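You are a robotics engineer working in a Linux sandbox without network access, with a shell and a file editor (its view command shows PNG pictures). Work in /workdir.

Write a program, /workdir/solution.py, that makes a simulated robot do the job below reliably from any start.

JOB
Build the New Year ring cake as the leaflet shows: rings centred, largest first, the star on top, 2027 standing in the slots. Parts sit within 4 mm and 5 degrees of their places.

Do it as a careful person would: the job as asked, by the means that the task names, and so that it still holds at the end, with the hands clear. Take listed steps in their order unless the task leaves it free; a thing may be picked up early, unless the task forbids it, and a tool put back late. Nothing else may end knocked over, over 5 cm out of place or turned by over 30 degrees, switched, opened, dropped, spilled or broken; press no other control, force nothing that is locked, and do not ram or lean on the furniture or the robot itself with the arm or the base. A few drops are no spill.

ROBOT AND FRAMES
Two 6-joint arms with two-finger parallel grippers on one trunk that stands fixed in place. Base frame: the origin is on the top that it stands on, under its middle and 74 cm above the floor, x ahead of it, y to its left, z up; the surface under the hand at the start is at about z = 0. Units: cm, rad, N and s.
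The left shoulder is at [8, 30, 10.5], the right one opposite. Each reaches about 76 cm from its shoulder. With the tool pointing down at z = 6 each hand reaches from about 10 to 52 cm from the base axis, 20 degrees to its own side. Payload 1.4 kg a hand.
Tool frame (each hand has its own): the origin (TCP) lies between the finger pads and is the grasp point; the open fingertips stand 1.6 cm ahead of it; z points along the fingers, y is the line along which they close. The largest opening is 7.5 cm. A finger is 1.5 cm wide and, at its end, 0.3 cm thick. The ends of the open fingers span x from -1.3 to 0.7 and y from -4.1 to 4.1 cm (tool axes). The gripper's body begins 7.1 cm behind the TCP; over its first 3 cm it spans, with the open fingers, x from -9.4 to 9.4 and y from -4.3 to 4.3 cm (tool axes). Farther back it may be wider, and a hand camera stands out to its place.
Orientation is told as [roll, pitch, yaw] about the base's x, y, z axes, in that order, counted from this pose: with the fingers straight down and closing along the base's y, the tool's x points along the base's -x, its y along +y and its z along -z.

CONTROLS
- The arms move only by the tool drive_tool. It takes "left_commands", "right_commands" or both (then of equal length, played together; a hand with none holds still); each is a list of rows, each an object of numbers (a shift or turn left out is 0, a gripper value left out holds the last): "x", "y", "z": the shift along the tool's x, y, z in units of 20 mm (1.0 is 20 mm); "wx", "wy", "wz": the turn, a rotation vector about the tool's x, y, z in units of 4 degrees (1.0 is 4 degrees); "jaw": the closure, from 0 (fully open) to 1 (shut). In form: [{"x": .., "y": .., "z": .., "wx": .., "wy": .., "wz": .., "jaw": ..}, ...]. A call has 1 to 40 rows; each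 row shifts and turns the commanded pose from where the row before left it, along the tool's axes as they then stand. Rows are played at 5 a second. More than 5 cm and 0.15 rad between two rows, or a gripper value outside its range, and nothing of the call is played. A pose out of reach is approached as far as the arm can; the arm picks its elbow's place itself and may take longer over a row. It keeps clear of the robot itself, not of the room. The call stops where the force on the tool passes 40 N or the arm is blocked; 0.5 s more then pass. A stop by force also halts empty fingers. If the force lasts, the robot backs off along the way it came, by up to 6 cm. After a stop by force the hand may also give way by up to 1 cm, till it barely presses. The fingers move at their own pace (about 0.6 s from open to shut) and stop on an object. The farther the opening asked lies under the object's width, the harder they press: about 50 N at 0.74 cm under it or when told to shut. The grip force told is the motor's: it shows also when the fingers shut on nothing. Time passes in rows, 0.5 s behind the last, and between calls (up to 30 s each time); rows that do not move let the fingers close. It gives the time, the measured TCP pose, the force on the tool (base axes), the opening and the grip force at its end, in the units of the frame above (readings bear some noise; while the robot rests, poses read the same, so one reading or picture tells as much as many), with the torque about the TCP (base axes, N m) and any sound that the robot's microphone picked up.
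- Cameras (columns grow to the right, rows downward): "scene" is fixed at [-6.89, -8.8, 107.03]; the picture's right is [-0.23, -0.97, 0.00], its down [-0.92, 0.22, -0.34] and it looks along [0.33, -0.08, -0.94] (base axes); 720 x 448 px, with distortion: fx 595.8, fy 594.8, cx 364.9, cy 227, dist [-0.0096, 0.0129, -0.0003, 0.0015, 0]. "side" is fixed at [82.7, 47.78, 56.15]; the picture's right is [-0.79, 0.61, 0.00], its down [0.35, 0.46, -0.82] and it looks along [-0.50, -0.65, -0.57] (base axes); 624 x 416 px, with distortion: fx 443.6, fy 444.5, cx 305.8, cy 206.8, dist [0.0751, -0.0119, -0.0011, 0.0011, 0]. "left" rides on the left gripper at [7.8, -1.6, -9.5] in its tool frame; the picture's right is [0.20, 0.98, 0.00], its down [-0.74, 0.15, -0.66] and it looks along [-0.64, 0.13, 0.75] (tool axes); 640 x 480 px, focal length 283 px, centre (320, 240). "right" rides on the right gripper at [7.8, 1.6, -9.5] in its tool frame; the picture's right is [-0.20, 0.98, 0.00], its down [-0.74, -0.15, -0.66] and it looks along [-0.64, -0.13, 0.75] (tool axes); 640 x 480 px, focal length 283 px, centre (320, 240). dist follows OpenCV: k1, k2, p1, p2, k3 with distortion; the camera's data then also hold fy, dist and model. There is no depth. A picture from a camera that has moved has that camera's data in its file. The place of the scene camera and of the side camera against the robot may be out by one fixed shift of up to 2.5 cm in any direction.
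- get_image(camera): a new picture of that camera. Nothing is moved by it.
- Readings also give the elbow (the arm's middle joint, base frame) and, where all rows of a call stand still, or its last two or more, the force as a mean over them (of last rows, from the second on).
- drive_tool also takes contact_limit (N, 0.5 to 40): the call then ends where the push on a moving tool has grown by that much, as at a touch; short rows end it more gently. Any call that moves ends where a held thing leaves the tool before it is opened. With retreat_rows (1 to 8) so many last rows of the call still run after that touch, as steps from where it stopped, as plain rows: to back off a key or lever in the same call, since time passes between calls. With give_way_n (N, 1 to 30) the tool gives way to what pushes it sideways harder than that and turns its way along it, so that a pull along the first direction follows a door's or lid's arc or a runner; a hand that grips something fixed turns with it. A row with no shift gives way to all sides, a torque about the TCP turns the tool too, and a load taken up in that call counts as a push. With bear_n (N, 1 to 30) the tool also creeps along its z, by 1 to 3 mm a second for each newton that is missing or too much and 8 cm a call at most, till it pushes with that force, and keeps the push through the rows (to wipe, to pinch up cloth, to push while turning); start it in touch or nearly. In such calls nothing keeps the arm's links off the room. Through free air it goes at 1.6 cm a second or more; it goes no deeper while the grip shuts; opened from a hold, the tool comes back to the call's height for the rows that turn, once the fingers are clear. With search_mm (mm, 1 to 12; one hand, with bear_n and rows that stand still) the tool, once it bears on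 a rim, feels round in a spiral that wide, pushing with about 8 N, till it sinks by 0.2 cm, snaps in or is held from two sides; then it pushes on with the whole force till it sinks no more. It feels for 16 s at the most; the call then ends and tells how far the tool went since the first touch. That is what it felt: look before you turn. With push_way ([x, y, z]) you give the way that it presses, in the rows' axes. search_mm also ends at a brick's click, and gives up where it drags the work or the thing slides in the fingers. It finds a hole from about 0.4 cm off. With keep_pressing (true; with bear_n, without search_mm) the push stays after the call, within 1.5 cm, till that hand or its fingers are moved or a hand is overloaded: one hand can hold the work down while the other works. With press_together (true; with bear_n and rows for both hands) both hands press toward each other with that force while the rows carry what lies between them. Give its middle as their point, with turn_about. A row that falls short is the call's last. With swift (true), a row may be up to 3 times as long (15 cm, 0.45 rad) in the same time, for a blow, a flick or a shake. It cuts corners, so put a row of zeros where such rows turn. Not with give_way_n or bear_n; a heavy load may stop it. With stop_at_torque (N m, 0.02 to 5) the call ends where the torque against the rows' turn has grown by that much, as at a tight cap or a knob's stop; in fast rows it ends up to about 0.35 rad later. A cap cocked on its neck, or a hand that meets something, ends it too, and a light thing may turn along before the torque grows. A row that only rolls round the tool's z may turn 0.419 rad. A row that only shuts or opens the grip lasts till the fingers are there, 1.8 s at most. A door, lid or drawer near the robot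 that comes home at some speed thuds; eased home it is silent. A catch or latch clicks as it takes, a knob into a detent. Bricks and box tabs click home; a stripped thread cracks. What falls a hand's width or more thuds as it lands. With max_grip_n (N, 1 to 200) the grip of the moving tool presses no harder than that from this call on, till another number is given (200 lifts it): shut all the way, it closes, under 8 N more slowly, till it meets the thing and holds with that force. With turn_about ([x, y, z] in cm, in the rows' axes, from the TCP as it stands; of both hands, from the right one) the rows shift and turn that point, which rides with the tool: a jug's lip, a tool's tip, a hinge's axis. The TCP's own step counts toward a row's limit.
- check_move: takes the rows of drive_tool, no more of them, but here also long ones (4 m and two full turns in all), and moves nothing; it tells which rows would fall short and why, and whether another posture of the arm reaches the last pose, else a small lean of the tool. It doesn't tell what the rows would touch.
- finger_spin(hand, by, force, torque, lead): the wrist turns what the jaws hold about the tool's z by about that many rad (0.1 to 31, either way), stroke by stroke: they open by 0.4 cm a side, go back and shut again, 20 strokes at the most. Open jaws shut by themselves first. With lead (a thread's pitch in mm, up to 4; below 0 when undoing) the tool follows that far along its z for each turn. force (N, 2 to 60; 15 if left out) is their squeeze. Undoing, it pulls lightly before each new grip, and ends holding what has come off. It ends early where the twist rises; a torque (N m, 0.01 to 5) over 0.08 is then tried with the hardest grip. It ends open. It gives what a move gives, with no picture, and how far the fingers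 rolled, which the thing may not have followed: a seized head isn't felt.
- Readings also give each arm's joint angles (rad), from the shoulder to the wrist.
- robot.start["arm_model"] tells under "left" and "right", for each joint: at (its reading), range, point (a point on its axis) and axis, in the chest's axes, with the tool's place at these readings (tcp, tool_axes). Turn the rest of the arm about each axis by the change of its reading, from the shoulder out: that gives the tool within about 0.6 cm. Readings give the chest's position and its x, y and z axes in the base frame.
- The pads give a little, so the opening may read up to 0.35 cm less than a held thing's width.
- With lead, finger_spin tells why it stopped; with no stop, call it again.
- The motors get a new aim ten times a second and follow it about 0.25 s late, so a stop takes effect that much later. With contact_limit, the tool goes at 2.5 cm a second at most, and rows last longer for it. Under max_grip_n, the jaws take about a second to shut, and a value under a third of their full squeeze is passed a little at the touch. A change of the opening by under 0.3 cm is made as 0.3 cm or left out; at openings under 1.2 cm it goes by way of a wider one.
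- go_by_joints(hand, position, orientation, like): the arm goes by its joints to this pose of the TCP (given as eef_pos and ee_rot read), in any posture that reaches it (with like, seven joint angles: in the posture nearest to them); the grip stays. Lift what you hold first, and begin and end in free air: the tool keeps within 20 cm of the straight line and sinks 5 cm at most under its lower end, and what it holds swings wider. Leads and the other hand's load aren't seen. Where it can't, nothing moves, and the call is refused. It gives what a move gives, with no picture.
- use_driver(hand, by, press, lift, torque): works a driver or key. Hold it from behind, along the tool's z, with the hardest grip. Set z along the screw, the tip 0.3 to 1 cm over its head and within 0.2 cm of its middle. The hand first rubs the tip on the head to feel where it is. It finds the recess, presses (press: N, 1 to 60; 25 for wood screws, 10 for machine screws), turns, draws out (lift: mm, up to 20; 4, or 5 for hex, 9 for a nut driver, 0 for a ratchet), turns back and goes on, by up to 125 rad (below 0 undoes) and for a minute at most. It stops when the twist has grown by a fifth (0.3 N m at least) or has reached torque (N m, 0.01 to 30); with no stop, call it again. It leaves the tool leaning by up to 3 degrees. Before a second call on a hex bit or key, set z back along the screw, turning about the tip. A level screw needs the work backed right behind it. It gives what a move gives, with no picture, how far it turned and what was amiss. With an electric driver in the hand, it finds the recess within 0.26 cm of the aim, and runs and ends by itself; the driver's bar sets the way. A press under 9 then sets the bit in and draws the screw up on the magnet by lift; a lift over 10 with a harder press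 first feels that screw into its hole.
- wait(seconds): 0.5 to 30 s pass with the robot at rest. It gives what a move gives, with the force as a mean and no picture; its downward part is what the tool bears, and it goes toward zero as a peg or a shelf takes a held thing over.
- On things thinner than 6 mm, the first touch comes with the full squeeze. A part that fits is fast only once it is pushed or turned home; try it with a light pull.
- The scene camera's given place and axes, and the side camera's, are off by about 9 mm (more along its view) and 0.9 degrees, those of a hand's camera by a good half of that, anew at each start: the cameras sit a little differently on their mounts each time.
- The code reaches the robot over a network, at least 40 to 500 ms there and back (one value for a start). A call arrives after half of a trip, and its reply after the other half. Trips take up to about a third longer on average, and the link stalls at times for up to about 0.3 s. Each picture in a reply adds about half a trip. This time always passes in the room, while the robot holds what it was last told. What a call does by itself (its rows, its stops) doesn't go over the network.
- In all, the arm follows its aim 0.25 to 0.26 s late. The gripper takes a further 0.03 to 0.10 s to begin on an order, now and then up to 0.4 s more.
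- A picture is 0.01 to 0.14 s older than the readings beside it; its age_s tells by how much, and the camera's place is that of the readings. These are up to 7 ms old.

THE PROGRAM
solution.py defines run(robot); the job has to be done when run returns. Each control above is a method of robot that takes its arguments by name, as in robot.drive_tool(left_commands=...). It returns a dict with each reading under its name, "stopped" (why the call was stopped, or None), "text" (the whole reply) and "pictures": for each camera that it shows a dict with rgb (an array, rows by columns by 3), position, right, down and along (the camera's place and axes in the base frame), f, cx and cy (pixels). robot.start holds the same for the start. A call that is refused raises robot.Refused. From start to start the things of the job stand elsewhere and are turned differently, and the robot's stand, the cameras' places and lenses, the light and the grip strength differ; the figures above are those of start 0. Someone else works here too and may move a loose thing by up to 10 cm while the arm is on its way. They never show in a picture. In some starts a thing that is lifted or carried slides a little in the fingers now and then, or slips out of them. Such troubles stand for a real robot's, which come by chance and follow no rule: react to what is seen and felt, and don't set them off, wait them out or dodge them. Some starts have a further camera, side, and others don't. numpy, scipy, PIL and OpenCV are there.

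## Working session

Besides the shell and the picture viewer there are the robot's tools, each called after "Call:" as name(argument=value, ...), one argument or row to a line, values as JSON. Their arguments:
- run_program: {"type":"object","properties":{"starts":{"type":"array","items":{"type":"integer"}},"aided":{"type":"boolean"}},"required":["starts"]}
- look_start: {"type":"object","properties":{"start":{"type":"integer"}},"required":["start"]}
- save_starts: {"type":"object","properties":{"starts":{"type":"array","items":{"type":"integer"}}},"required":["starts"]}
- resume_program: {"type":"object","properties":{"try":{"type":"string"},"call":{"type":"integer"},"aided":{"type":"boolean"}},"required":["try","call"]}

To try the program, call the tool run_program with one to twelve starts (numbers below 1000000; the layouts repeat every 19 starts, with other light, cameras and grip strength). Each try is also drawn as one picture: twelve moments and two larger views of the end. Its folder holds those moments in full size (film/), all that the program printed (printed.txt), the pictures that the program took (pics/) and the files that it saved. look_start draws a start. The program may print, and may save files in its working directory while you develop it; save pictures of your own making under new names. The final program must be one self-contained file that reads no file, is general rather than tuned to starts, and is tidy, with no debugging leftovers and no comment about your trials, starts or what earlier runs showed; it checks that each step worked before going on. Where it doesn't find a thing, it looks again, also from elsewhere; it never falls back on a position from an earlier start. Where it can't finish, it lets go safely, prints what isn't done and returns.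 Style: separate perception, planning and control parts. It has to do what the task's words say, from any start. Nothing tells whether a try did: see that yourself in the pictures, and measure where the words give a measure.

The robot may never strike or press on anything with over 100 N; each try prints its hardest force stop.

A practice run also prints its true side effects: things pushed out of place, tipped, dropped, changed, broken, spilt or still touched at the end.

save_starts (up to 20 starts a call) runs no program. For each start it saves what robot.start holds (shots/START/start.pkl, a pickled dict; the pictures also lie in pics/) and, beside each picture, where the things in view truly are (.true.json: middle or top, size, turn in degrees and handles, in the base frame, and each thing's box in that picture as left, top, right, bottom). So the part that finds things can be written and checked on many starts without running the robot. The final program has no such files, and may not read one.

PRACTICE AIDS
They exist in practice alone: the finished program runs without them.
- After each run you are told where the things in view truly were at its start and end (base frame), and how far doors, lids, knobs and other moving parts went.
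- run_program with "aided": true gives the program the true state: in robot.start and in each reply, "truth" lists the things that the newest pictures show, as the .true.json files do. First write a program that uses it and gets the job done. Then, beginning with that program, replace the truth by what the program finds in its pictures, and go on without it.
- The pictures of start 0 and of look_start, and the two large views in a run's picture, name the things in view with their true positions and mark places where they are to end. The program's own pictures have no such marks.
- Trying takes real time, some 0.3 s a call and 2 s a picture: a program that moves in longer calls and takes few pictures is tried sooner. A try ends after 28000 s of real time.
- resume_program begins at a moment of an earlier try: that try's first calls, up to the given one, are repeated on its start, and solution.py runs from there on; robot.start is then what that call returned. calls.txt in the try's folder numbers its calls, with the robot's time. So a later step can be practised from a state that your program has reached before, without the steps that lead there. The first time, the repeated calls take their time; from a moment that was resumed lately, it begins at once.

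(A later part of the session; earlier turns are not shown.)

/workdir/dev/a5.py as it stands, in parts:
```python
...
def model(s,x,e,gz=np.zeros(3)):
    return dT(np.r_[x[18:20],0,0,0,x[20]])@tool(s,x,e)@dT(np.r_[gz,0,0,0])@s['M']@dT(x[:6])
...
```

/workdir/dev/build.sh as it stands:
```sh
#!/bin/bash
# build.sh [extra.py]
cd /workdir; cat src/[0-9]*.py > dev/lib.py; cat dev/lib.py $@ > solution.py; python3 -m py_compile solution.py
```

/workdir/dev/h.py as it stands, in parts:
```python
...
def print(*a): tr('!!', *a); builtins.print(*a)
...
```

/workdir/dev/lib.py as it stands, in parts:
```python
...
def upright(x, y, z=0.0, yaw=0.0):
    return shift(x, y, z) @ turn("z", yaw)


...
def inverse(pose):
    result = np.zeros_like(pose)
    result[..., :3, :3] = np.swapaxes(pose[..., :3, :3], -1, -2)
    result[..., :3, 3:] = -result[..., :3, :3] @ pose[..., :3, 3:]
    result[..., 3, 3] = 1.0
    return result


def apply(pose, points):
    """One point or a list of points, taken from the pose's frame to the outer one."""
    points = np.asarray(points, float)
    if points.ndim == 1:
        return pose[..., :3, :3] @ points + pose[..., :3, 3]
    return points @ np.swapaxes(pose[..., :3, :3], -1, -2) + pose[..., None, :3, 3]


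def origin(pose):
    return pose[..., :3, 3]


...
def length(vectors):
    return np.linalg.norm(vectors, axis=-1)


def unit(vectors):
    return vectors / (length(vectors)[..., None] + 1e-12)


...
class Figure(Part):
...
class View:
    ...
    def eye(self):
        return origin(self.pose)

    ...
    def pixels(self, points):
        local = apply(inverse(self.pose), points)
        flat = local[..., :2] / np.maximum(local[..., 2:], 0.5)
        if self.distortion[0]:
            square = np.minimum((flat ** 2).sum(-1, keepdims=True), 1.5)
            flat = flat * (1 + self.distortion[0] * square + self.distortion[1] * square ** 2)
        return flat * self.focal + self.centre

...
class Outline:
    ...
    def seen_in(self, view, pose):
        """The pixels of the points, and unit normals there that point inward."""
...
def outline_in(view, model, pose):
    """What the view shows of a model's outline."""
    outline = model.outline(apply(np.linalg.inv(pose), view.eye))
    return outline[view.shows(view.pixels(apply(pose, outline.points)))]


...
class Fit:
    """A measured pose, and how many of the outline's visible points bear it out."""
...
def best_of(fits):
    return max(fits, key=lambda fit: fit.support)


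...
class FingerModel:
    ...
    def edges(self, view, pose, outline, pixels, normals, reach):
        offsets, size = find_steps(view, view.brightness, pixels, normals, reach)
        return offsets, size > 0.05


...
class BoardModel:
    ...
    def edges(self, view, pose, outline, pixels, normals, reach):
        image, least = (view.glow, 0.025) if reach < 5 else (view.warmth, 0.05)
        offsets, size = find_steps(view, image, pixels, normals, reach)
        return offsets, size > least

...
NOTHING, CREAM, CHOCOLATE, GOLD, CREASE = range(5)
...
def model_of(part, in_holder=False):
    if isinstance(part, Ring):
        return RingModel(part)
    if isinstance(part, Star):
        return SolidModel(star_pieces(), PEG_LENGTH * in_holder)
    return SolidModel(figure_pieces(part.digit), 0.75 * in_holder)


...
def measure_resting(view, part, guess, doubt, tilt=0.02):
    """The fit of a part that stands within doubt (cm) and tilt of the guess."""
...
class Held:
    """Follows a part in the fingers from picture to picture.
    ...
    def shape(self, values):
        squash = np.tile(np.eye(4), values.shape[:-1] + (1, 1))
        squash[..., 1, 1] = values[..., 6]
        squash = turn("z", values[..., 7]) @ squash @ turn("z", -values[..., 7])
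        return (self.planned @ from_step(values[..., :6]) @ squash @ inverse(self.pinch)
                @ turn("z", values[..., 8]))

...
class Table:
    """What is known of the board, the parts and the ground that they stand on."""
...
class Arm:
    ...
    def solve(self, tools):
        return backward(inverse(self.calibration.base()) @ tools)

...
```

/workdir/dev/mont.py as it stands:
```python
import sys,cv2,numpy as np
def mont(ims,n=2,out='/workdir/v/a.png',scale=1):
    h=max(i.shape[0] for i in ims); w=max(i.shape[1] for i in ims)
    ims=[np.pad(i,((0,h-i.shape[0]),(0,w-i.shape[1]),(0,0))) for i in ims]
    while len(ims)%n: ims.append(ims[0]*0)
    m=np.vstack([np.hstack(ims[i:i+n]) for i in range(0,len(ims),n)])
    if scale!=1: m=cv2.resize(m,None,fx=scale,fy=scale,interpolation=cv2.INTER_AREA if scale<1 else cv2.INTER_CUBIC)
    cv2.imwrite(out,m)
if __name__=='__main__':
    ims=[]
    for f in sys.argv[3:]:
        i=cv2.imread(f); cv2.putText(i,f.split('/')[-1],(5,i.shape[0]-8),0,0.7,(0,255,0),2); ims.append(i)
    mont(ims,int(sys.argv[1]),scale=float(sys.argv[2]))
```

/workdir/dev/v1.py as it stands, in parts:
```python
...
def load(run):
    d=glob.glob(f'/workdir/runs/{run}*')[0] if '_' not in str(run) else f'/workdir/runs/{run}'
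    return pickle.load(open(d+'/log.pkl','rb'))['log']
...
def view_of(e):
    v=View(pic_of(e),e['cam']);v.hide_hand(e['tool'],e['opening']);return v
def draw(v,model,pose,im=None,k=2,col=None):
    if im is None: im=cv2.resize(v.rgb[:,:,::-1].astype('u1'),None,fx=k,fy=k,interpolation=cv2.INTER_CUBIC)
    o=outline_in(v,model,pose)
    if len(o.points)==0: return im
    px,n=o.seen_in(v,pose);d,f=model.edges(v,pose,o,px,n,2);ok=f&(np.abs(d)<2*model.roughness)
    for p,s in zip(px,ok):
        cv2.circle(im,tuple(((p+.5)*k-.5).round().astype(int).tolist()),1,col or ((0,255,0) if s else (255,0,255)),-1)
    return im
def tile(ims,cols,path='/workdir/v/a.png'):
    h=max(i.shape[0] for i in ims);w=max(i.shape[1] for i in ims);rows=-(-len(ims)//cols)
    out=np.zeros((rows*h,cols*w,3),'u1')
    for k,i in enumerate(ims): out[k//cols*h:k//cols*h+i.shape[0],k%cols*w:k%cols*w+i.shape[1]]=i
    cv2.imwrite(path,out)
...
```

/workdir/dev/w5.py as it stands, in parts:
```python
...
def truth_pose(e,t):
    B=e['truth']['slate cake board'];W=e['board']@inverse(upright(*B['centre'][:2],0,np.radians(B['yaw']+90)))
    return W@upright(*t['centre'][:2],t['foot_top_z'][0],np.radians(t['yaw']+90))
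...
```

```bash
cd /workdir; grep -n 'a figure' runs/037_start113/trace.txt | tail -12; awk '/a figure 0 right cost/{f=1} f' runs/037_start113/trace.txt | head -40 | cut -c1-200
```

```text
6:  62       found a figure 2 [ 25.58 -25.23   0.66] Y23 err [-0.    0.07 -0.14] T0/0
7:  62       found a figure 2 [ 23.03 -19.67   0.74] Y20 err [-0.2   0.15 -0.06] T0/0
10:  81       found a figure 7 [ 20.91 -14.27   0.51] Y23 err [ 0.02  0.07 -0.29] T0/0
14:  99       found a figure 0 [ 28.08 -30.84   0.43] Y24 err [ 0.15  0.04 -0.37] T0/0
253: 733 a figure 7 right cost 0.4 width 0.8 pitch -0.0 [ 20.91 -14.27   0.51] -> [ 34.55 -27.75   1.2 ]
271: 776 a figure 2 right cost 0.4 width 0.8 pitch -0.0 [ 23.03 -19.67   0.74] -> [ 34.51 -22.74   1.2 ]
313: 851 a figure 0 right cost 0.7 width 0.8 pitch -0.0 [ 28.08 -30.84   0.43] -> [ 34.47 -17.72   1.2 ]
337: 902 a figure 2 right cost 0.4 width 0.8 pitch -0.0 [ 25.58 -25.23   0.66] -> [ 34.43 -12.71   1.2 ]
413:1015 END a figure 2 OFF [0.05 0.08] z0.0 T0 Y0
414:1015 END a figure 0 OFF [0.05 0.19] z0.0 T15 Y2
415:1015 END a figure 2 OFF [0.05 0.01] z0.0 T0 Y1
416:1015 END a figure 7 OFF [0.05 0.02] z0.0 T0 Y1
 851 a figure 0 right cost 0.7 width 0.8 pitch -0.0 [ 28.08 -30.84   0.43] -> [ 34.47 -17.72   1.2 ]
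 855     #171 rest 1.5  0.94/219 step [-0.36 -0.06  0.02] err [-0.17  0.   -0.35] T0/0 
 859     #172 rest 0.4  0.73/64 step [-0.06  0.   -0.01] err [-0.26  0.02 -0.36] T0/0 
 864     lowered to 0.04 [0.9 0.3 2.3]
 866     #173 held 0.84 0.79/14 [-0.17  0.15  0.31 -0.02 -0.01 -0.    1.  ] err [-0.3  -0.08 -0.14] T1/0 
 868     #174 held 0.75 0.79/14 [-0.17  0.16  0.32 -0.03 -0.01 -0.    1.  ] err [-0.3  -0.15 -0.09] T1/0 
 874     #175 held 0.76 0.76/14 [-0.49  0.2   0.9  -0.03 -0.01  0.01  1.  ] err [-0.14 -0.41  0.62] T0/2 OFF [0.05 0.59] z2.4 T2 Y0
 874         seat None board 0.89/75
 880     #176 held 0.85 0.76/14 [-0.49  0.19  0.91 -0.02 -0.01  0.    1.  ] err [-0.17 -0.51  0.66] T0/2 OFF [0.25 0.59] z0.7 T2 Y0
 880         seat None board 0.99/81
 883     #177 held 0.86 0.76/14 [-0.51  0.16  0.92 -0.01 -0.02 -0.01  1.  ] err [-0.17 -0.48  0.66] T0/1 OFF [0.25 0.59] z0.7 T1 Y0
 883         seat None board 0.96/78
 887     #178 held 0.92 0.76/14 [-0.77  0.15  1.41 -0.   -0.04 -0.03  1.  ] err [-0.23 -0.74  1.03] T1/1 OFF [0.25 0.59] z0.7 T1 Y1
 887         seat None board 1.00/82
 888     lowered to 2.04 [-5.1 -3.4  7.6]
 888     #179 held 0.88 0.79/14 [-0.73  0.15  1.43 -0.01 -0.05 -0.02  1.  ] err [-0.18 -0.59  1.12] T0/0 OFF [0.25 0.59] z0.7 T0 Y1
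 893     #180 held 0.77 0.79/14 [-0.85  0.12  1.34 -0.01 -0.23 -0.03  1.  ] err [-0.2  -0.71  0.22] T7/13 OFF [ 0.05 -0.11] z0.0 T13 Y1
 893         seat None board 0.78/64
 896     #181 held 0.76 0.76/14 [-0.85  0.09  1.35 -0.   -0.23 -0.04  1.  ] err [-0.06 -0.75  0.55] T0/6 OFF [0.05 0.69] z0.4 T6 Y2
 896         seat None board 0.93/84
 898     lowered to 1.35 [2.4 1.5 7.8]
 898     #182 held 0.68 0.76/14 [-0.85  0.08  1.35  0.   -0.22 -0.05  1.  ] err [-0.06 -0.57  0.51] T0/6 OFF [0.05 0.59] z0.4 T6 Y3
 902     #183 rest 0.5  0.87/203 step [-0.02  0.13 -0.02] err [-0.09 -0.1  -0.42] T0/15 OFF [0.05 0.19] z0.0 T15 Y2
 902         judged [ 0.06  0.18 -0.07] board 0.86/93
 902 a figure 2 right cost 0.4 width 0.8 pitch -0.0 [ 25.58 -25.23   0.66] -> [ 34.43 -12.71   1.2 ]
 905     #184 rest 1.5  0.90/205 step [-0.16 -0.2  -0.05] err [-0.05 -0.01 -0.18] T0/0 
 911     #185 rest 0.4  0.70/69 step [-0.19 -0.1  -0.01] err [-0.21 -0.12 -0.19] T0/0 
 916     lowered to -0.05 [ 1.5 -0.7  1.9]
 918     #186 held 0.92 0.79/13 [-0.02  0.01  0.06 -0.   -0.01  0.    1.  ] err [-0.18 -0.1  -0.21] T0/0 
 920     #187 held 0.83 0.79/12 [-0.01  0.02  0.08 -0.    0.    0.    1.  ] err [-0.12 -0.03 -0.18] T0/1 
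 925     #188 held 0.82 0.79/13 [-0.01  0.02  0.09  0.    0.01 -0.01  1.  ] err [-0.03 -0.14 -0.18] T1/1 OFF [-0.25  0.58] z2.3 T1 Y0
 925         seat None board 0.76/65
 928     #189 held 0.78 0.79/13 [-0.03  0.02  0.1   0.    0.01 -0.01  1.  ] err [-0.04 -0.19 -0.08] T0/0 OFF [0.05 0.18] z1.0 T0 Y1
 928         seat None board 0.96/80
 931     lowered to 0.14 [-2.6 -1.9  1.1]
 931     #190 held 0.74 0.79/13 [-0.05  0.01  0.11  0.   -0.01 -0.01  1.  ] err [-0.07 -0.17 -0.11] T0/0 OFF [0.05 0.08] z0.0 T0 Y0
 936     #191 rest 0.5  0.76/74 step [ 0.04  0.06 -0.05] err [-0.01 -0.08 -0.05] T0/0 OFF [0.05 0.08] z0.0 T0 Y0
 936         judged [ 0.1   0.17 -0.13] board 0.80/74
 936 look_at [ 47.24 -20.12   8.2 ] 0
 939 look_at [ 39.74 -20.18   6.  ] 1
```

```bash
cd /workdir/dev; python3 v1.py 037_start113 173 175 183 192 193 194 2>&1 | tail -2 || true; tail -30 ../runs/037_start113/trace.txt | head -14 | cut -c1-220
```

```text
 997     #195 rest 0.6  0.75/57 step [ 0.01 -0.1   0.04] err [ 0.04 -0.1  -0.42] T0/15 OFF [0.05 0.19] z0.0 T15 Y2
 997     #195 rest 0.6  0.47/73 step [-0.23  0.52 -0.02] err [-0.29  0.46 -0.49] T1/15 OFF [0.05 0.19] z0.0 T15 Y2
 997     #195 rest 0.6  0.68/40 step [-0.12  0.09 -0.  ] err [-0.09  0.08 -0.47] T0/15 OFF [0.05 0.19] z0.0 T15 Y2
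 997     #195 rest 0.6  0.35/51 step [-0.02 -0.16  0.07] err [ 0.01 -0.13 -0.4 ] T0/15 OFF [0.05 0.19] z0.0 T15 Y2
 997     #195 rest 0.6  0.85/70 step [-0.06 -0.07 -0.  ] err [ 0.   -0.07 -0.01] T0/0 OFF [0.05 0.01] z0.0 T0 Y1
 997     #195 rest 0.6  0.78/132 step [-0.09  0.02 -0.07] err [-0.01  0.02 -0.07] T0/0 OFF [0.05 0.01] z0.0 T0 Y1
 997     #195 rest 0.6  0.83/90 step [-0.06  0.02  0.01] err [0.02 0.03 0.  ] T0/0 OFF [0.05 0.01] z0.0 T0 Y1
 997     #195 rest 0.6  0.82/119 step [-0.06 -0.01 -0.09] err [ 0.02 -0.02 -0.1 ] T0/0 OFF [0.05 0.01] z0.0 T0 Y1
 997     #195 rest 0.6  0.75/47 step [-0.03  0.75  0.01] err [-0.01  0.75 -0.11] T0/0 OFF [0.05 0.02] z0.0 T0 Y1
 997     #195 rest 0.6  0.80/115 step [-0.13  0.01 -0.08] err [-0.06  0.04 -0.2 ] T0/0 OFF [0.05 0.02] z0.0 T0 Y1
 997     #195 rest 0.6  0.71/90 step [-0.08 -0.01 -0.02] err [-0.04  0.03 -0.14] T0/0 OFF [0.05 0.02] z0.0 T0 Y1
 997     #195 rest 0.6  0.18/7 step [0.64 1.66 0.04] err [ 0.69  1.72 -0.08] T0/0 OFF [0.05 0.02] z0.0 T0 Y1
 997    inspected #195 16.0:0.03 14.8:0.06 13.6:0.16 12.4:0.03 11.2:0.03 10.0:0.03 8.8:0.14 7.6:0.06 6.4:0.20 5.2:0.19 star:0.08 2:0.23 0:0.18 2:0.05 7:0.07
1014 !! The cake is built.
```

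View /workdir/v/a.png

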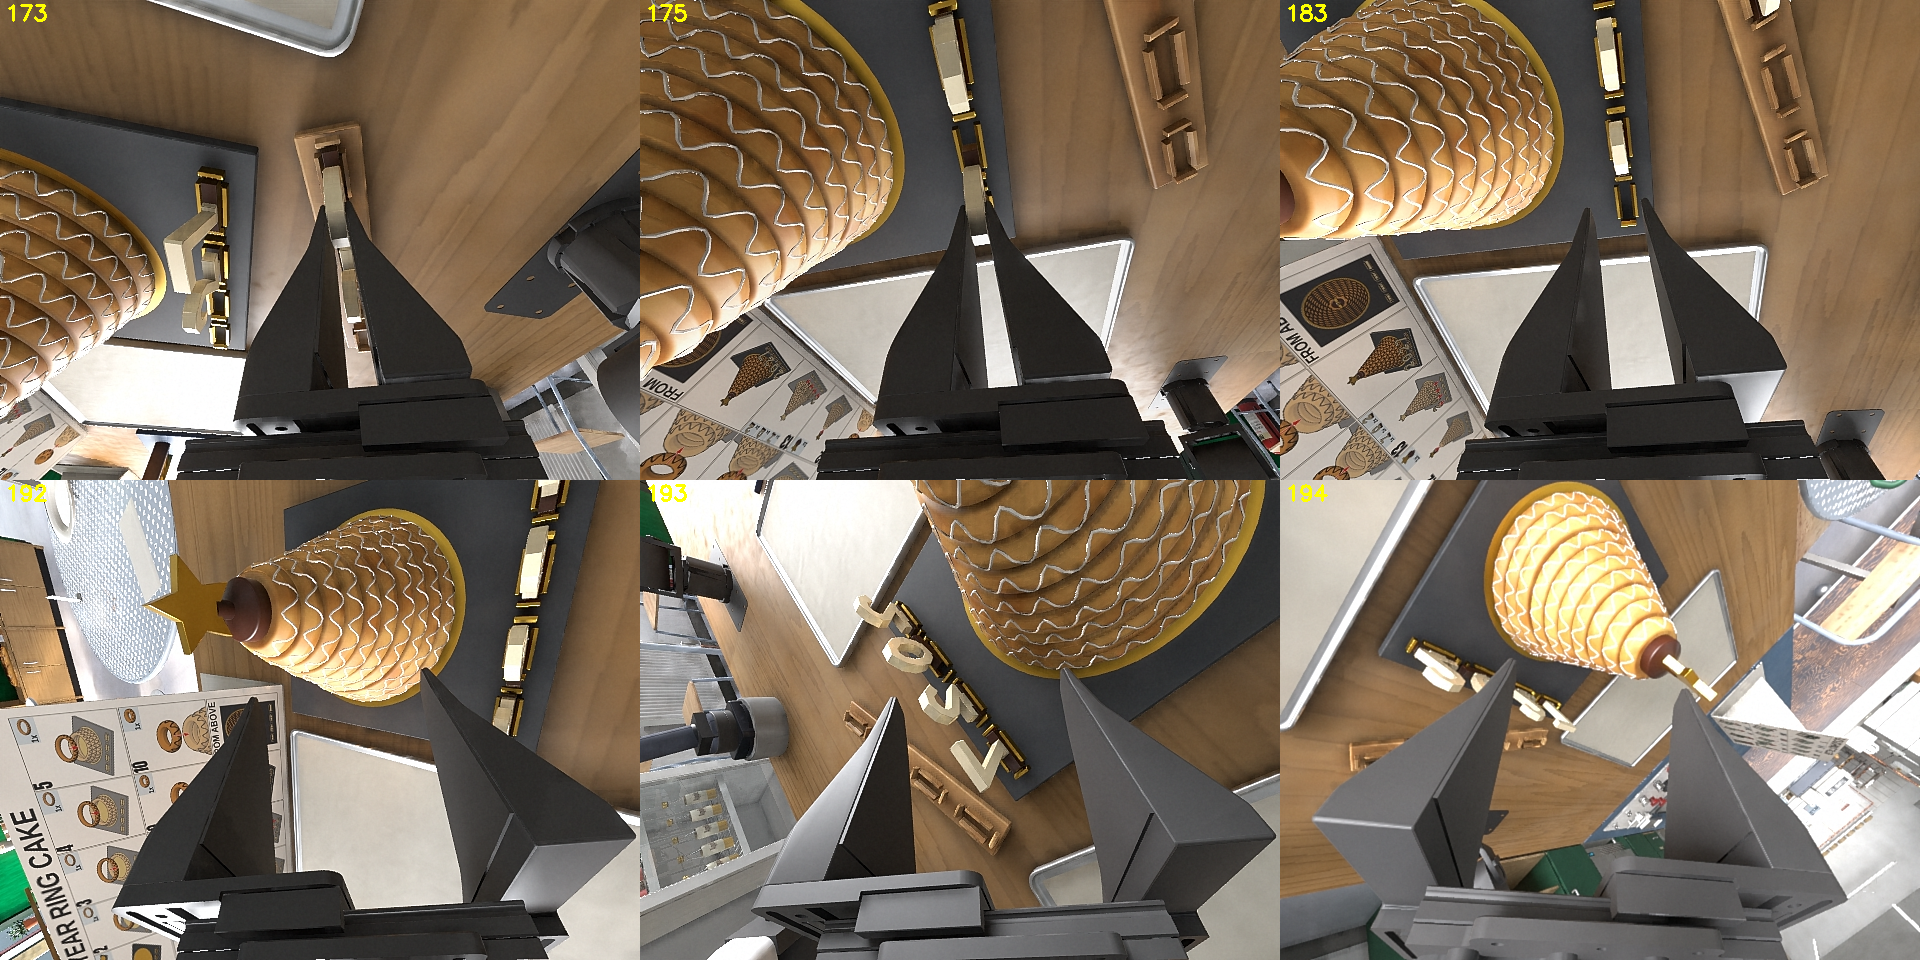

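```bash
cd /workdir/dev; cat w5.py | head -30; cat > k3.py <<'E'
from v1 import *
from w5 import truth_pose
E
cat s5.py
```

```text
from v1 import *
import time
def truth_pose(e,t):
    B=e['truth']['slate cake board'];W=e['board']@inverse(upright(*B['centre'][:2],0,np.radians(B['yaw']+90)))
    return W@upright(*t['centre'][:2],t['foot_top_z'][0],np.radians(t['yaw']+90))
P={'chocolate star topper':Star(),'two0':Figure('2',0),'two1':Figure('2',2),'chocolate figure zero':Figure('0',1),'chocolate figure seven':Figure('7',3)}
if __name__=='__main__':
  ims=[]
  for r,ii in (('029_start15',(10,11,13)),('029_start8',(11,17,18))):
    L=load(r)
    for i in ii:
        e=L[i];v=view_of(e);im=None;o=[];t0=time.time()
        for k,p in P.items():
            g=truth_pose(e,e['truth'][k])
            if not v.shows(v.pixels(apply(g,[p.centre])))[0]: continue
            f=measure_resting(v,p,g,.4,.03);im=draw(v,model_of(p,True),f.pose,im,3);o.append('%s %.2f/%d %s'%(p.name[-4:],f.share,f.count,origin(f.pose)-origin(g)))
        print(i,*o,'%.1fs'%(time.time()-t0));ims.append(im[:750,550:1450])
  tile([cv2.resize(i,None,fx=.7,fy=.7,interpolation=cv2.INTER_AREA) for i in ims],3)
from v1 import *
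import time
T=Table([np.eye(4)]*2);rng=np.random.default_rng(1)
R={}
t0=time.time()
for run in ['025_start6','026_start2','026_start7','026_start9']:
    L=load(run);seen={}
    for i,e in enumerate(L):
        if 'held' not in e or 'held' not in L[i-1] or 'held' not in L[i-2]: continue
        if run=='026_start2' and i>116: continue
        seen[e['part']]=seen.get(e['part'],0)+1
        if seen[e['part']]>2 or (e['part']<7 and i%3): continue
        p=T.parts[e['part']];v=view_of(e)
        def mk(vals):
            h=Held(p,p.grips[0],np.eye(4),np.eye(4));h.pinch=e['pinch'];h.planned=e['planned'];h.values=vals.copy();h.seen=True;return h
        ref=mk(e['after']);ref.seen=False;ref.update(v,e['tool']);ref.update(v,e['tool'])
        for d in ([.6,0,0],[-.6,0,0],[0,0,.5],[0,0,0]):
            h=mk(ref.values+np.r_[d,np.zeros(6)]);s=h.update(v,e['tool'])
            er=length(apply(inverse(h.flat_grasp),p.centre)-apply(inverse(ref.flat_grasp),p.centre))
            k='big' if e['part']<7 else 'small' if e['part']<10 else 'star' if e['part']==10 else 'fig'
            R.setdefault(k,[]).append(er)
            if er>.25: print(run,i,k,d,'%.2f'%s,(h.values-ref.values)[:7],'ref %.2f'%ref.update(v,e['tool'],False))
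for k,r in R.items(): r=np.array(r);print(k,len(r),'<.1 %.2f <.25 %.2f'%((r<.1).mean(),(r<.25).mean()),np.sort(r)[-6:])
print(time.time()-t0)
```

```bash
cd /workdir/dev; cat > k3.py <<'E'
from v1 import *
T=Table([np.eye(4)]*2)
def tc(e,p):
    tr=e['truth']
    if not tr: return None
    B=tr['slate cake board'];W=e['board']@inverse(upright(*B['centre'][:2],0,np.radians(B['yaw']+90)))
    if isinstance(p,Ring): c=[tr.get('almond ring%.1f'%(2*p.radius))]
    elif isinstance(p,Star): c=[tr['chocolate star topper']]
    elif p.digit=='2': c=[tr['two0'],tr['two1']]
    else: c=[tr['chocolate figure '+{'0':'zero','7':'seven'}[p.digit]]]
    t=min(c,key=lambda t:length(apply(W,t['centre'])-origin(e['tool'])))
    return apply(inverse(e['tool']),apply(W,t['centre'])),t['tilt']
for d in sorted(glob.glob('/workdir/runs/0[23]*/log.pkl')):
    run=d.split('/')[-2]
    if run<'024': continue
    try: L=load(run)
    except Exception: continue
    for i,e in enumerate(L):
        if 'held' in e and 'held' in L[i-1] and e['part']>=8 and L[i-1]['part']==e['part']:
            try: a,ta=tc(L[i-1],T.parts[e['part']]);b,tb=tc(e,T.parts[e['part']])
            except Exception as x: continue
            if length(b-a)>.38: print(run,i,e['part'],'true',b-a,'tilt',ta,tb,'est',(e['after']-e['held'])[:6],'g',-e['tool'][2,:3], 'n',sum(1 for _ in __import__('itertools').takewhile(lambda j:'held' in L[j],range(i,0,-1))))
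E
python3 k3.py
```

```text
026_start2 117 8 true [ 0.7  -0.2   0.63] tilt 1 3 est [-0.44 -0.05 -0.    0.03 -0.18  0.01] g [0.29 0.01 0.96] n 3
026_start7 104 8 true [-0.3   0.12 -0.29] tilt 0 1 est [ 0.03 -0.01  0.02  0.   -0.   -0.  ] g [0.28 0.01 0.96] n 3
026_start7 135 10 true [-0.37  0.57 -0.34] tilt 1 1 est [ 0.02  0.   -0.02 -0.    0.    0.  ] g [0.4  0.02 0.92] n 3
026_start9 136 8 true [-0.29  0.05 -0.31] tilt 0 1 est [-0.03 -0.    0.02 -0.    0.01 -0.  ] g [0.28 0.01 0.96] n 3
026_start9 143 9 true [ 0.22 -0.43 -0.17] tilt 1 1 est [ 0.02  0.01  0.   -0.   -0.   -0.  ] g [ 0.28 -0.02  0.96] n 3
026_start9 151 10 true [-0.14  0.72 -0.51] tilt 2 1 est [ 0.01 -0.01 -0.02 -0.    0.   -0.  ] g [ 0.4  -0.01  0.92] n 3
026_start9 160 14 true [-0.53  0.07 -0.21] tilt 1 0 est [-0.   -0.01  0.02  0.    0.   -0.  ] g [-0.03 -0.01  1.  ] n 3
026_start9 170 13 true [-0.35  0.21 -0.21] tilt 0 0 est [ 0.   -0.01  0.02  0.01  0.01  0.01] g [0.   0.01 1.  ] n 3
031_start7 139 8 true [-0.24  0.25 -0.29] tilt 0 1 est [-0.03 -0.    0.01  0.    0.   -0.  ] g [0.27 0.01 0.96] n 3
031_start7 154 10 true [-0.28  0.77 -0.48] tilt 1 2 est [ 0. -0. -0. -0. -0. -0.] g [0.42 0.02 0.91] n 3
031_start7 163 14 true [-0.52 -0.09 -0.34] tilt 0 0 est [-0.09 -0.01  0.13  0.01 -0.   -0.01] g [-0.03 -0.    1.  ] n 3
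031_start9 123 8 true [-0.37  0.04 -0.31] tilt 0 1 est [-0.16  0.02  0.12  0.    0.01 -0.01] g [ 0.26 -0.    0.96] n 3
031_start9 131 9 true [ 0.42 -0.16 -0.2 ] tilt 1 1 est [-0.01 -0.01 -0.01  0.01  0.   -0.  ] g [ 0.28 -0.02  0.96] n 3
031_start9 139 10 true [-0.25  0.54 -0.5 ] tilt 0 2 est [-0.    0.   -0.    0.    0.01  0.  ] g [0.42 0.02 0.91] n 3
031_start9 147 14 true [-0.52 -0.12 -0.21] tilt 0 0 est [ 0.2  -0.05 -0.46  0.   -0.   -0.  ] g [-0.02  0.01  1.  ] n 3
031_start9 156 13 true [-0.33  0.05 -0.22] tilt 0 1 est [ 0.01 -0.    0.01 -0.    0.01 -0.01] g [-0.03 -0.01  1.  ] n 3
031_start9 164 12 true [ 0.38 -0.3   0.37] tilt 3 1 est [-0.51  0.09  0.52 -0.01  0.03 -0.01] g [ 0.15 -0.    0.99] n 3
037_start110 101 8 true [-0.28  0.11 -0.25] tilt 1 1 est [-0.02 -0.    0.02  0.    0.   -0.  ] g [0.27 0.01 0.96] n 3
037_start113 123 9 true [ 0.48 -0.05 -0.14] tilt 1 1 est [-0.02  0.    0.   -0.    0.01  0.  ] g [ 0.28 -0.01  0.96] n 3
037_start113 143 14 true [-0.15 -0.23  0.35] tilt 0 0 est [-0.29  0.03 -0.23 -0.   -0.04 -0.01] g [-0.01  0.    1.  ] n 3
037_start113 165 13 true [-0.38 -0.08 -0.09] tilt 4 5 est [ 0.02  0.    0.01 -0.   -0.04  0.01] g [-0.46 -0.01  0.89] n 15
037_start113 180 12 true [-0.39 -0.06 -0.91] tilt 0 13 est [-0.11 -0.03 -0.09 -0.   -0.18 -0.01] g [-0.1  -0.02  0.99] n 8
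```

```bash
cd /workdir/dev; cat > k4.py <<'E'
from v1 import *
for d in sorted(glob.glob('/workdir/runs/0[23]*/log.pkl')):
    run=d.split('/')[-2]
    if run<'024': continue
    try: L=load(run)
    except Exception: continue
    for i,e in enumerate(L):
        if 'held' in e and 'held' in L[i-1] and L[i-1]['part']==e['part']:
            c=e['after']-e['held']
            n=sum(1 for _ in __import__('itertools').takewhile(lambda j:'held' in L[j],range(i,0,-1)))
            if length(c[:3])>.35:
                # in tool frame
                dt=e['planned'][:3,:3]@c[:3]
                print(run,i,e['part'],'n',n,'pinch',c[:6],'tool',dt,'open %.2f->%.2f'%(L[i-1]['opening'],e['opening']))
E
python3 k4.py; grep -h -i -o 'slid[^.]*\.' ../runs/0[23]*/printed.txt | sort | uniq -c | head
```

```text
026_start2 117 8 n 3 pinch [-0.44 -0.05 -0.    0.03 -0.18  0.01] tool [ 0.42 -0.05 -0.13] open 5.64->5.64
026_start7 21 1 n 2 pinch [ 0.25  0.01 -0.6  -0.11 -0.06 -0.02] tool [ 0.54 -0.01  0.36] open 1.26->1.26
031_start7 182 12 n 3 pinch [ 0.19 -0.05 -0.41  0.    0.02  0.  ] tool [-0.19 -0.05  0.41] open 0.78->0.78
031_start7 192 11 n 5 pinch [ 0.28 -0.06 -0.52  0.    0.   -0.  ] tool [-0.28 -0.06  0.52] open 0.78->0.78
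031_start7 207 11 n 3 pinch [-0.41  0.08  0.42 -0.01 -0.02 -0.  ] tool [ 0.32  0.08 -0.49] open 0.78->0.78
031_start9 147 14 n 3 pinch [ 0.2  -0.05 -0.46  0.   -0.   -0.  ] tool [-0.2  -0.05  0.46] open 0.73->0.73
031_start9 164 12 n 3 pinch [-0.51  0.09  0.52 -0.01  0.03 -0.01] tool [ 0.45  0.09 -0.56] open 0.73->0.73
037_start110 132 13 n 2 pinch [ 0.12 -0.02 -0.39 -0.01  0.   -0.01] tool [-0.19 -0.02  0.36] open 0.76->0.76
037_start113 32 1 n 3 pinch [ 0.04 -0.   -0.49 -0.07  0.03  0.  ] tool [ 0.2  -0.    0.44] open 1.19->1.19
037_start113 89 5 n 2 pinch [ 0.34  0.01  0.22  0.04 -0.08 -0.01] tool [-0.4   0.01 -0.03] open 1.19->1.35
037_start113 130 10 n 3 pinch [-0.32  0.08  0.16 -0.01 -0.04 -0.  ] tool [ 0.23  0.08 -0.27] open 4.26->4.26
037_start113 143 14 n 3 pinch [-0.29  0.03 -0.23 -0.   -0.04 -0.01] tool [0.29 0.03 0.23] open 0.76->0.76
037_start113 153 13 n 3 pinch [-0.27  0.02  0.45  0.   -0.01 -0.  ] tool [ 0.27  0.02 -0.45] open 0.76->0.76
037_start113 154 13 n 4 pinch [-0.3   0.03  0.46 -0.01 -0.04 -0.02] tool [ 0.3   0.03 -0.46] open 0.76->0.76
037_start113 157 13 n 7 pinch [-0.04  0.02  0.47 -0.   -0.03  0.01] tool [ 0.04  0.02 -0.47] open 0.76->0.76
037_start113 159 13 n 9 pinch [ 0.51 -0.08 -0.54 -0.   -0.01 -0.01] tool [-0.51 -0.08  0.54] open 0.76->0.76
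037_start113 168 13 n 18 pinch [ 0.39 -0.02 -0.53 -0.   -0.04  0.01] tool [-0.39 -0.02  0.53] open 0.76->0.76
037_start113 175 12 n 3 pinch [-0.32  0.05  0.58 -0.    0.    0.01] tool [ 0.32  0.05 -0.58] open 0.79->0.76
037_start113 178 12 n 6 pinch [-0.26 -0.02  0.49  0.01 -0.02 -0.02] tool [ 0.26 -0.02 -0.49] open 0.76->0.76
037_start9 30 1 n 2 pinch [-0.07 -0.01 -0.41 -0.07  0.    0.  ] tool [0.14 0.01 0.39] open 1.25->1.20
```

```bash
cd /workdir; head -20 runs/037_start110/trace.txt | cut -c1-170; grep -n 'figure\|calibrated' runs/037_start110/trace.txt | tail -22 | cut -c1-170; awk '/a figure 2 left cost/{f=1} f' runs/037_start110/trace.txt | head -24 | cut -c1-200
```

```text
  13 look_at [19.2 -6.   0.4] 0
  49 calibrated right 9 [-1.8   1.27] [-0.7  -0.16  0.68 -3.27  1.   -4.94]
  49 look_at [19.2 -6.   0.4] 0
  56 look_at [19.2 -6.   0.4] 1
  62     #11 recognise star:107 star:109 star:112 star:105 2:-22 7:6 7:0 7:-30 7:-20 7:-45 7:-8 7:-21 7:77 7:80 7:-7
  62       found the star [19.7  -5.58  0.47] Y-4 err [-0.09  0.28  0.02] T0/0
  62       found a figure 7 [ 15.24 -16.22   0.72] Y1 err [-0.14  0.09 -0.08] T0/0
  62 look_at [ 16.  -22.4   0.4] 0
  84 look_at [ 16.  -22.4   0.4] 1
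  88     #13 recognise 2:75 2:14 2:-1 2:-8 2:-1 2:-19 0:-13 0:-13 0:-21 0:-21
  88       found a figure 2 [ 15.89 -28.31   0.59] Y1 err [ 0.13 -0.09 -0.21] T0/0
  88 look_at [ 16.  -22.4   0.4] 0
 100 look_at [ 16.  -22.4   0.4] 1
 104     #15 recognise 0:-155 0:-139 0:-139 0:-161 0:-37 2:180 2:35 2:-23
 104       found a figure 2 [ 15.6  -22.12   0.61] Y1 err [ 0.07  0.09 -0.19] T0/0
 104 look_at [ 16.  -22.4   0.4] 2
 116     #16 recognise 0:-48 0:-48 0:-60 0:-60
 116 look_at [43.2 28.   0.4] 0
 124 look_at [43.2 28.   0.4] 1
 132     #18 recognise
2:  49 calibrated right 9 [-1.8   1.27] [-0.7  -0.16  0.68 -3.27  1.   -4.94]
7:  62       found a figure 7 [ 15.24 -16.22   0.72] Y1 err [-0.14  0.09 -0.08] T0/0
11:  88       found a figure 2 [ 15.89 -28.31   0.59] Y1 err [ 0.13 -0.09 -0.21] T0/0
15: 104       found a figure 2 [ 15.6  -22.12   0.61] Y1 err [ 0.07  0.09 -0.19] T0/0
26: 158       found a figure 0 [ 15.93 -34.49   0.28] Y-177 err [-0.08 -0.27 -0.52] T0/0
235: 642 a figure 7 right cost 0.4 width 0.8 pitch -0.0 [ 15.24 -16.22   0.72] -> [ 25.77 -33.04   1.2 ]
249: 679 a figure 2 right cost 1.4 width 0.8 pitch 0.2 [ 15.6  -22.12   0.61] -> [ 25.82 -28.03   1.2 ]
267: 717 a figure 0 right cost 1.9 width 0.8 pitch 0.2 [ 15.93 -34.49   0.28] -> [ 25.87 -23.01   1.2 ]
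281: 800 calibrated left 5 [-1.43 -0.11] [ 1.47 -0.82  0.06 -1.07  2.29  1.25]
282: 800 a figure 2 left cost 4.0 width 0.8 pitch -0.7 [ 15.89 -28.31   0.59] -> [ 25.92 -18.     1.2 ]
285: 812 !! Trouble: a figure 2 is not where it was
351:1487 !! Trouble: a figure 2 is nowhere to be seen
417:2174 !! Giving up: a figure 2 is nowhere to be seen
418:2190 !! Not in place: a figure 2.
430:2192 END a figure 2 OFF [-10.15 -10.22] z-0.4 T0 Y3
431:2192 END a figure 0 OFF [-0.05 -0.01] z0.0 T0 Y180
432:2192 END a figure 2 OFF [0.05 0.11] z0.0 T0 Y1
433:2192 END a figure 7 OFF [-0.05  0.02] z0.0 T0 Y0
 800 a figure 2 left cost 4.0 width 0.8 pitch -0.7 [ 15.89 -28.31   0.59] -> [ 25.92 -18.     1.2 ]
 805     #156 rest 1.5  0.76/155 step [ 0.22 -0.33 -0.09] err [ 0.43 -0.51 -0.3 ] T0/0 
 812     #157 rest 0.4  0.33/35 step [ 0.45 -0.05 -0.01] err [ 0.9  -0.56 -0.31] T0/0 
 812 !! Trouble: a figure 2 is not where it was
 812 look_at [ 16.11 -28.64   0.5 ] 0
 830 look_at [ 16.11 -28.64   0.5 ] 1
 848     #159 recognise 2:44 2:-7 2:-15 2:46 2:-48 2:-49 2:-43 2:-42 2:-26
 848 look_at [ 16.11 -28.64   0.5 ] 2
 859     #160 recognise 2:-26 2:-106 2:-95 2:-99 2:8 2:-2
 876 look_at [ 16.  -28.8   0.4] 0
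 883 look_at [ 16.  -28.8   0.4] 1
 901     #163 recognise 2:21 2:-92 2:-72 2:19 2:-107 2:-157 2:-135 2:-135 2:-138
 901 look_at [ 16.  -28.8   0.4] 2
 912     #164 recognise 2:-159 2:-222 2:-191 2:-197 2:-192 2:19
 912 look_at [43.2 28.   0.4] 0
 922 look_at [43.2 28.   0.4] 1
 943     #166 recognise 2:72 2:23 2:67 2:73 2:71 2:21 2:24 2:25 2:6
 943 look_at [43.2 28.   0.4] 2
 971     #167 recognise 2:17 2:4 2:1 2:-25
 971 look_at [24.4 26.8  0.4] 0
 979 look_at [24.4 26.8  0.4] 1
 983     #169 recognise 2:-175 2:-210 2:-196 2:-252
 983 look_at [24.4 26.8  0.4] 2
1010     #170 recognise 2:-241 2:-270
```

```bash
cd /workdir/dev; python3 - <<'E'
from v1 import *
from w5 import truth_pose
L=load('037_start110');p=Figure('2',0);ims=[]
for i in (156,157,158,159,160,162):
    e=L[i];v=view_of(e);t=min((e['truth'][k] for k in('two0','two1')),key=lambda t:t['centre'][0])
    g=truth_pose(e,t);f=measure_resting(v,p,g,1.0,.02);print(i,e['side'],'%.2f/%d'%(f.share,f.count),origin(f.pose)-origin(g))
    im=draw(v,model_of(p,True),f.pose,None,2);c=(v.pixels(apply(g,[p.centre]))[0]*2).astype(int)
    x,y=np.clip(c[0]-300,0,680),np.clip(c[1]-220,0,520);ims.append(im[y:y+440,x:x+600])
tile(ims,3)
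E
```

```text
156 left 0.76/160 [ 0.42 -0.36 -0.16]
157 left 0.60/68 [ 0.83 -1.17  0.04]
158 right 0.85/129 [-0.17  0.07 -0.11]
159 left 0.70/56 [ 0.04 -0.61  0.01]
160 left 0.71/120 [ 0.12 -0.79  0.1 ]
162 right 0.79/123 [-0.18  0.1  -0.1 ]
```

View /workdir/v/a.png

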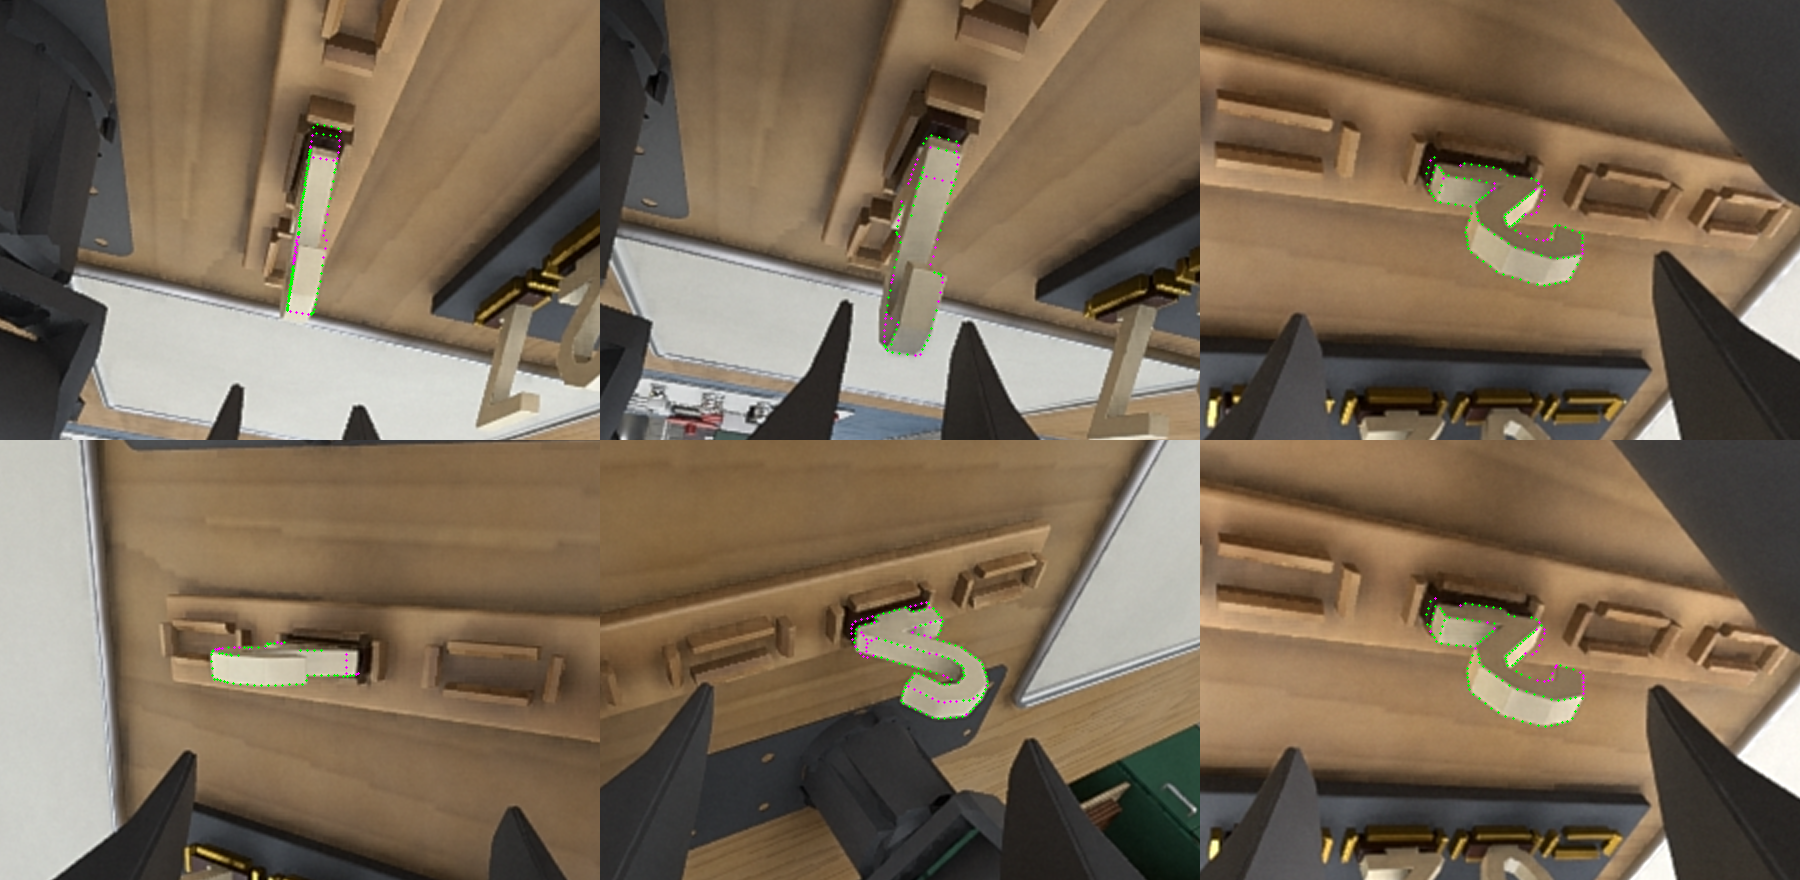

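```bash
cd /workdir; dev/build.sh dev/h.py; cd dev; cat > k5.py <<'E'
from v1 import *
import lib
T=Table([np.eye(4)]*2)
def fit2(view, model, place, spread, reaches, values=None, swell=0.0):
    spread = np.r_[spread, swell+1e-4]
    values = np.zeros(len(spread)) if values is None else np.r_[values,0]
    stiffness = np.diag(spread ** -2)
    pl=lambda v: place(v[...,:-1])
    for reach in reaches:
        pose = pl(values)
        outline = outline_in(view, model, pose)
        if len(outline.points) < 8: return Fit(pose, values)
        pixels, normals = outline.seen_in(view, pose)
        offsets, found = model.edges(view, pose, outline, pixels, normals, reach)
        targets = pixels + normals * offsets[:, None]
        scale = max(model.roughness, reach / 5)
        for _ in range(4):
            vs=values + 1e-4 * np.eye(len(values) + 1, len(values), -1)
            poses = pl(vs)
            errors = ((targets - view.pixels(apply(poses, outline.points))) * normals).sum(-1)+vs[:,-1:]*(outline.kind==CREAM)
            error, slope = errors[0], (errors[0] - errors[1:]) / 1e-4
            weighted = slope * found / (1 + (error / scale) ** 2) / (2 * scale) ** 2
            information = weighted @ slope.T + stiffness
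            values = values + np.linalg.solve(information, weighted @ error - stiffness @ values)
    agreeing = found & (np.abs(error) < 2 * model.roughness)
    closeness = found / (1 + (error / model.roughness / 1.5) ** 2)
    return Fit(pl(values), values, np.linalg.inv(information), agreeing.sum(), agreeing.mean(), closeness.sum() * closeness.mean())
def seqs():
  for run in ['026_start9','031_start7','031_start9','037_start110','037_start113']:
    L=load(run);i=0
    while i<len(L):
        e=L[i]
        if 'held' in e and e['part']>10:
            j=i
            while j<len(L) and 'held' in L[j]: j+=1
            yield run,i,L[i:min(j,i+5)];i=j
        else: i+=1
if __name__=='__main__':
  S={0:[],1:[]}
  for run,i,es in seqs():
    p=T.parts[es[0]['part']];o={0:[],1:[]};sw=[]
    for e in es:
        v=view_of(e);h=Held(p,p.grips[0],np.eye(4),np.eye(4));h.pinch=e['pinch'];h.planned=e['planned'];h.values=es[0]['held'].copy()
        place=lambda c:e['tool']@h.shape(h.values+c)
        sp=np.array([.5,.1,.5,.03,.02,.03,1e-4,1e-4,1e-4])
        ray=unit(apply(inverse(e['tool']@h.planned),v.eye)-(0,0,-2.5))
        for k in (0,1):
            f=best_of([fit2(v,model_of(p),place,sp,(5,3,2,2),np.r_[ray*d,np.zeros(6)],k*1.0) for d in (-.5,-.25,0,.25,.5)])
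            o[k].append(f.values[2])
        sw.append(f.values[-1])
    for k in o: S[k].append(np.std(o[k]))
    print(run,i,p.digit,np.array(o[0]),np.array(o[1]),np.array(sw))
  print({k:np.mean(v) for k,v in S.items()})
E
python3 k5.py
```

```text
026_start9 158 7 [-0.15 -0.05 -0.1   0.09  0.08] [-0.17 -0.09 -0.07  0.09  0.08] [ 0.25  0.21 -0.31 -0.07 -0.16]
026_start9 168 2 [-0.   -0.    0.01  0.02 -0.02] [0.05 0.05 0.16 0.09 0.14] [-0.26 -0.24 -0.63 -0.32 -0.59]
026_start9 176 0 [0.05 0.07] [0.33 0.29] [-0.94 -0.77]
031_start7 161 7 [-0.07 -0.05  0.1   0.1   0.12] [-0.06  0.01  0.05  0.12  0.16] [-0.03 -0.36 -0.26 -0.03 -0.16]
031_start7 170 2 [0.1  0.09 0.1  0.06 0.08] [0.18 0.19 0.16 0.15 0.21] [-0.48 -0.46 -0.3  -0.52 -0.64]
031_start7 180 0 [-0.03 -0.03 -0.22 -0.24 -0.26] [ 0.04  0.02 -0.17  0.07 -0.28] [-0.28 -0.26 -0.23 -1.1   0.06]
031_start7 188 2 [ 0.06  0.03  0.05 -0.17  0.04] [ 0.14  0.11  0.12 -0.13  0.2 ] [-0.44 -0.33 -0.4  -0.24 -0.79]
031_start7 205 2 [0.15 0.17 0.1  0.16 0.16] [0.19 0.22 0.13 0.07 0.15] [-0.16 -0.29 -0.2   0.5   0.01]
031_start9 145 7 [ 0.1   0.04 -0.07 -0.02  0.1 ] [ 0.12 -0.02 -0.12 -0.03 -0.05] [ 0.24  0.19 -0.29 -0.06 -0.18]
031_start9 154 2 [ 0.11  0.02 -0.01  0.07 -0.  ] [0.12 0.08 0.26 0.18 0.09] [-0.05  0.04 -0.84 -0.48 -0.47]
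031_start9 162 0 [-0.04 -0.07 -0.06  0.01  0.34] [ 0.03 -0.07  0.02 -0.08  0.1 ] [-0.26 -0.04 -0.27  0.57  0.93]
031_start9 170 2 [-0.03 -0.05 -0.23 -0.13 -0.05] [-0.02 -0.02 -0.02 -0.08  0.09] [-0.29 -0.11 -0.89 -0.24 -0.69]
037_start110 123 7 [-0.05 -0.    0.12  0.14  0.12] [-0.09 -0.01  0.11  0.09  0.06] [0.38 0.05 0.1  0.21 0.29]
037_start110 131 2 [ 0.4  -0.01  0.07  0.04  0.06] [-0.1   0.05  0.09 -0.04 -0.02] [ 0.06 -0.19 -0.05  0.28  0.29]
037_start110 141 0 [0.08 0.13 0.2  0.16 0.17] [0.3  0.25 0.38 0.36 0.09] [-0.74 -0.41 -0.65 -0.68  0.55]
037_start113 141 7 [-0.11 -0.09 -0.3  -0.27 -0.03] [-0.11 -0.09 -0.1  -0.01  0.01] [ 0.03 -0.    0.57  0.68  0.44]
037_start113 151 2 [0.07 0.05 0.09 0.11 0.02] [ 0.09 -0.    0.04  0.06 -0.03] [-0.06  0.13  0.22  0.26  0.11]
037_start113 173 0 [ 0.21  0.13 -0.11 -0.09 -0.07] [0.21 0.08 0.1  0.06 0.08] [-0.    0.26 -0.83 -0.71 -0.6 ]
037_start113 186 2 [0.07 0.1  0.11 0.1  0.13] [0.06 0.05 0.08 0.08 0.06] [0.08 0.26 0.14 0.13 0.33]
{0: np.float64(0.06894492968863991), 1: np.float64(0.06424423208098039)}
```

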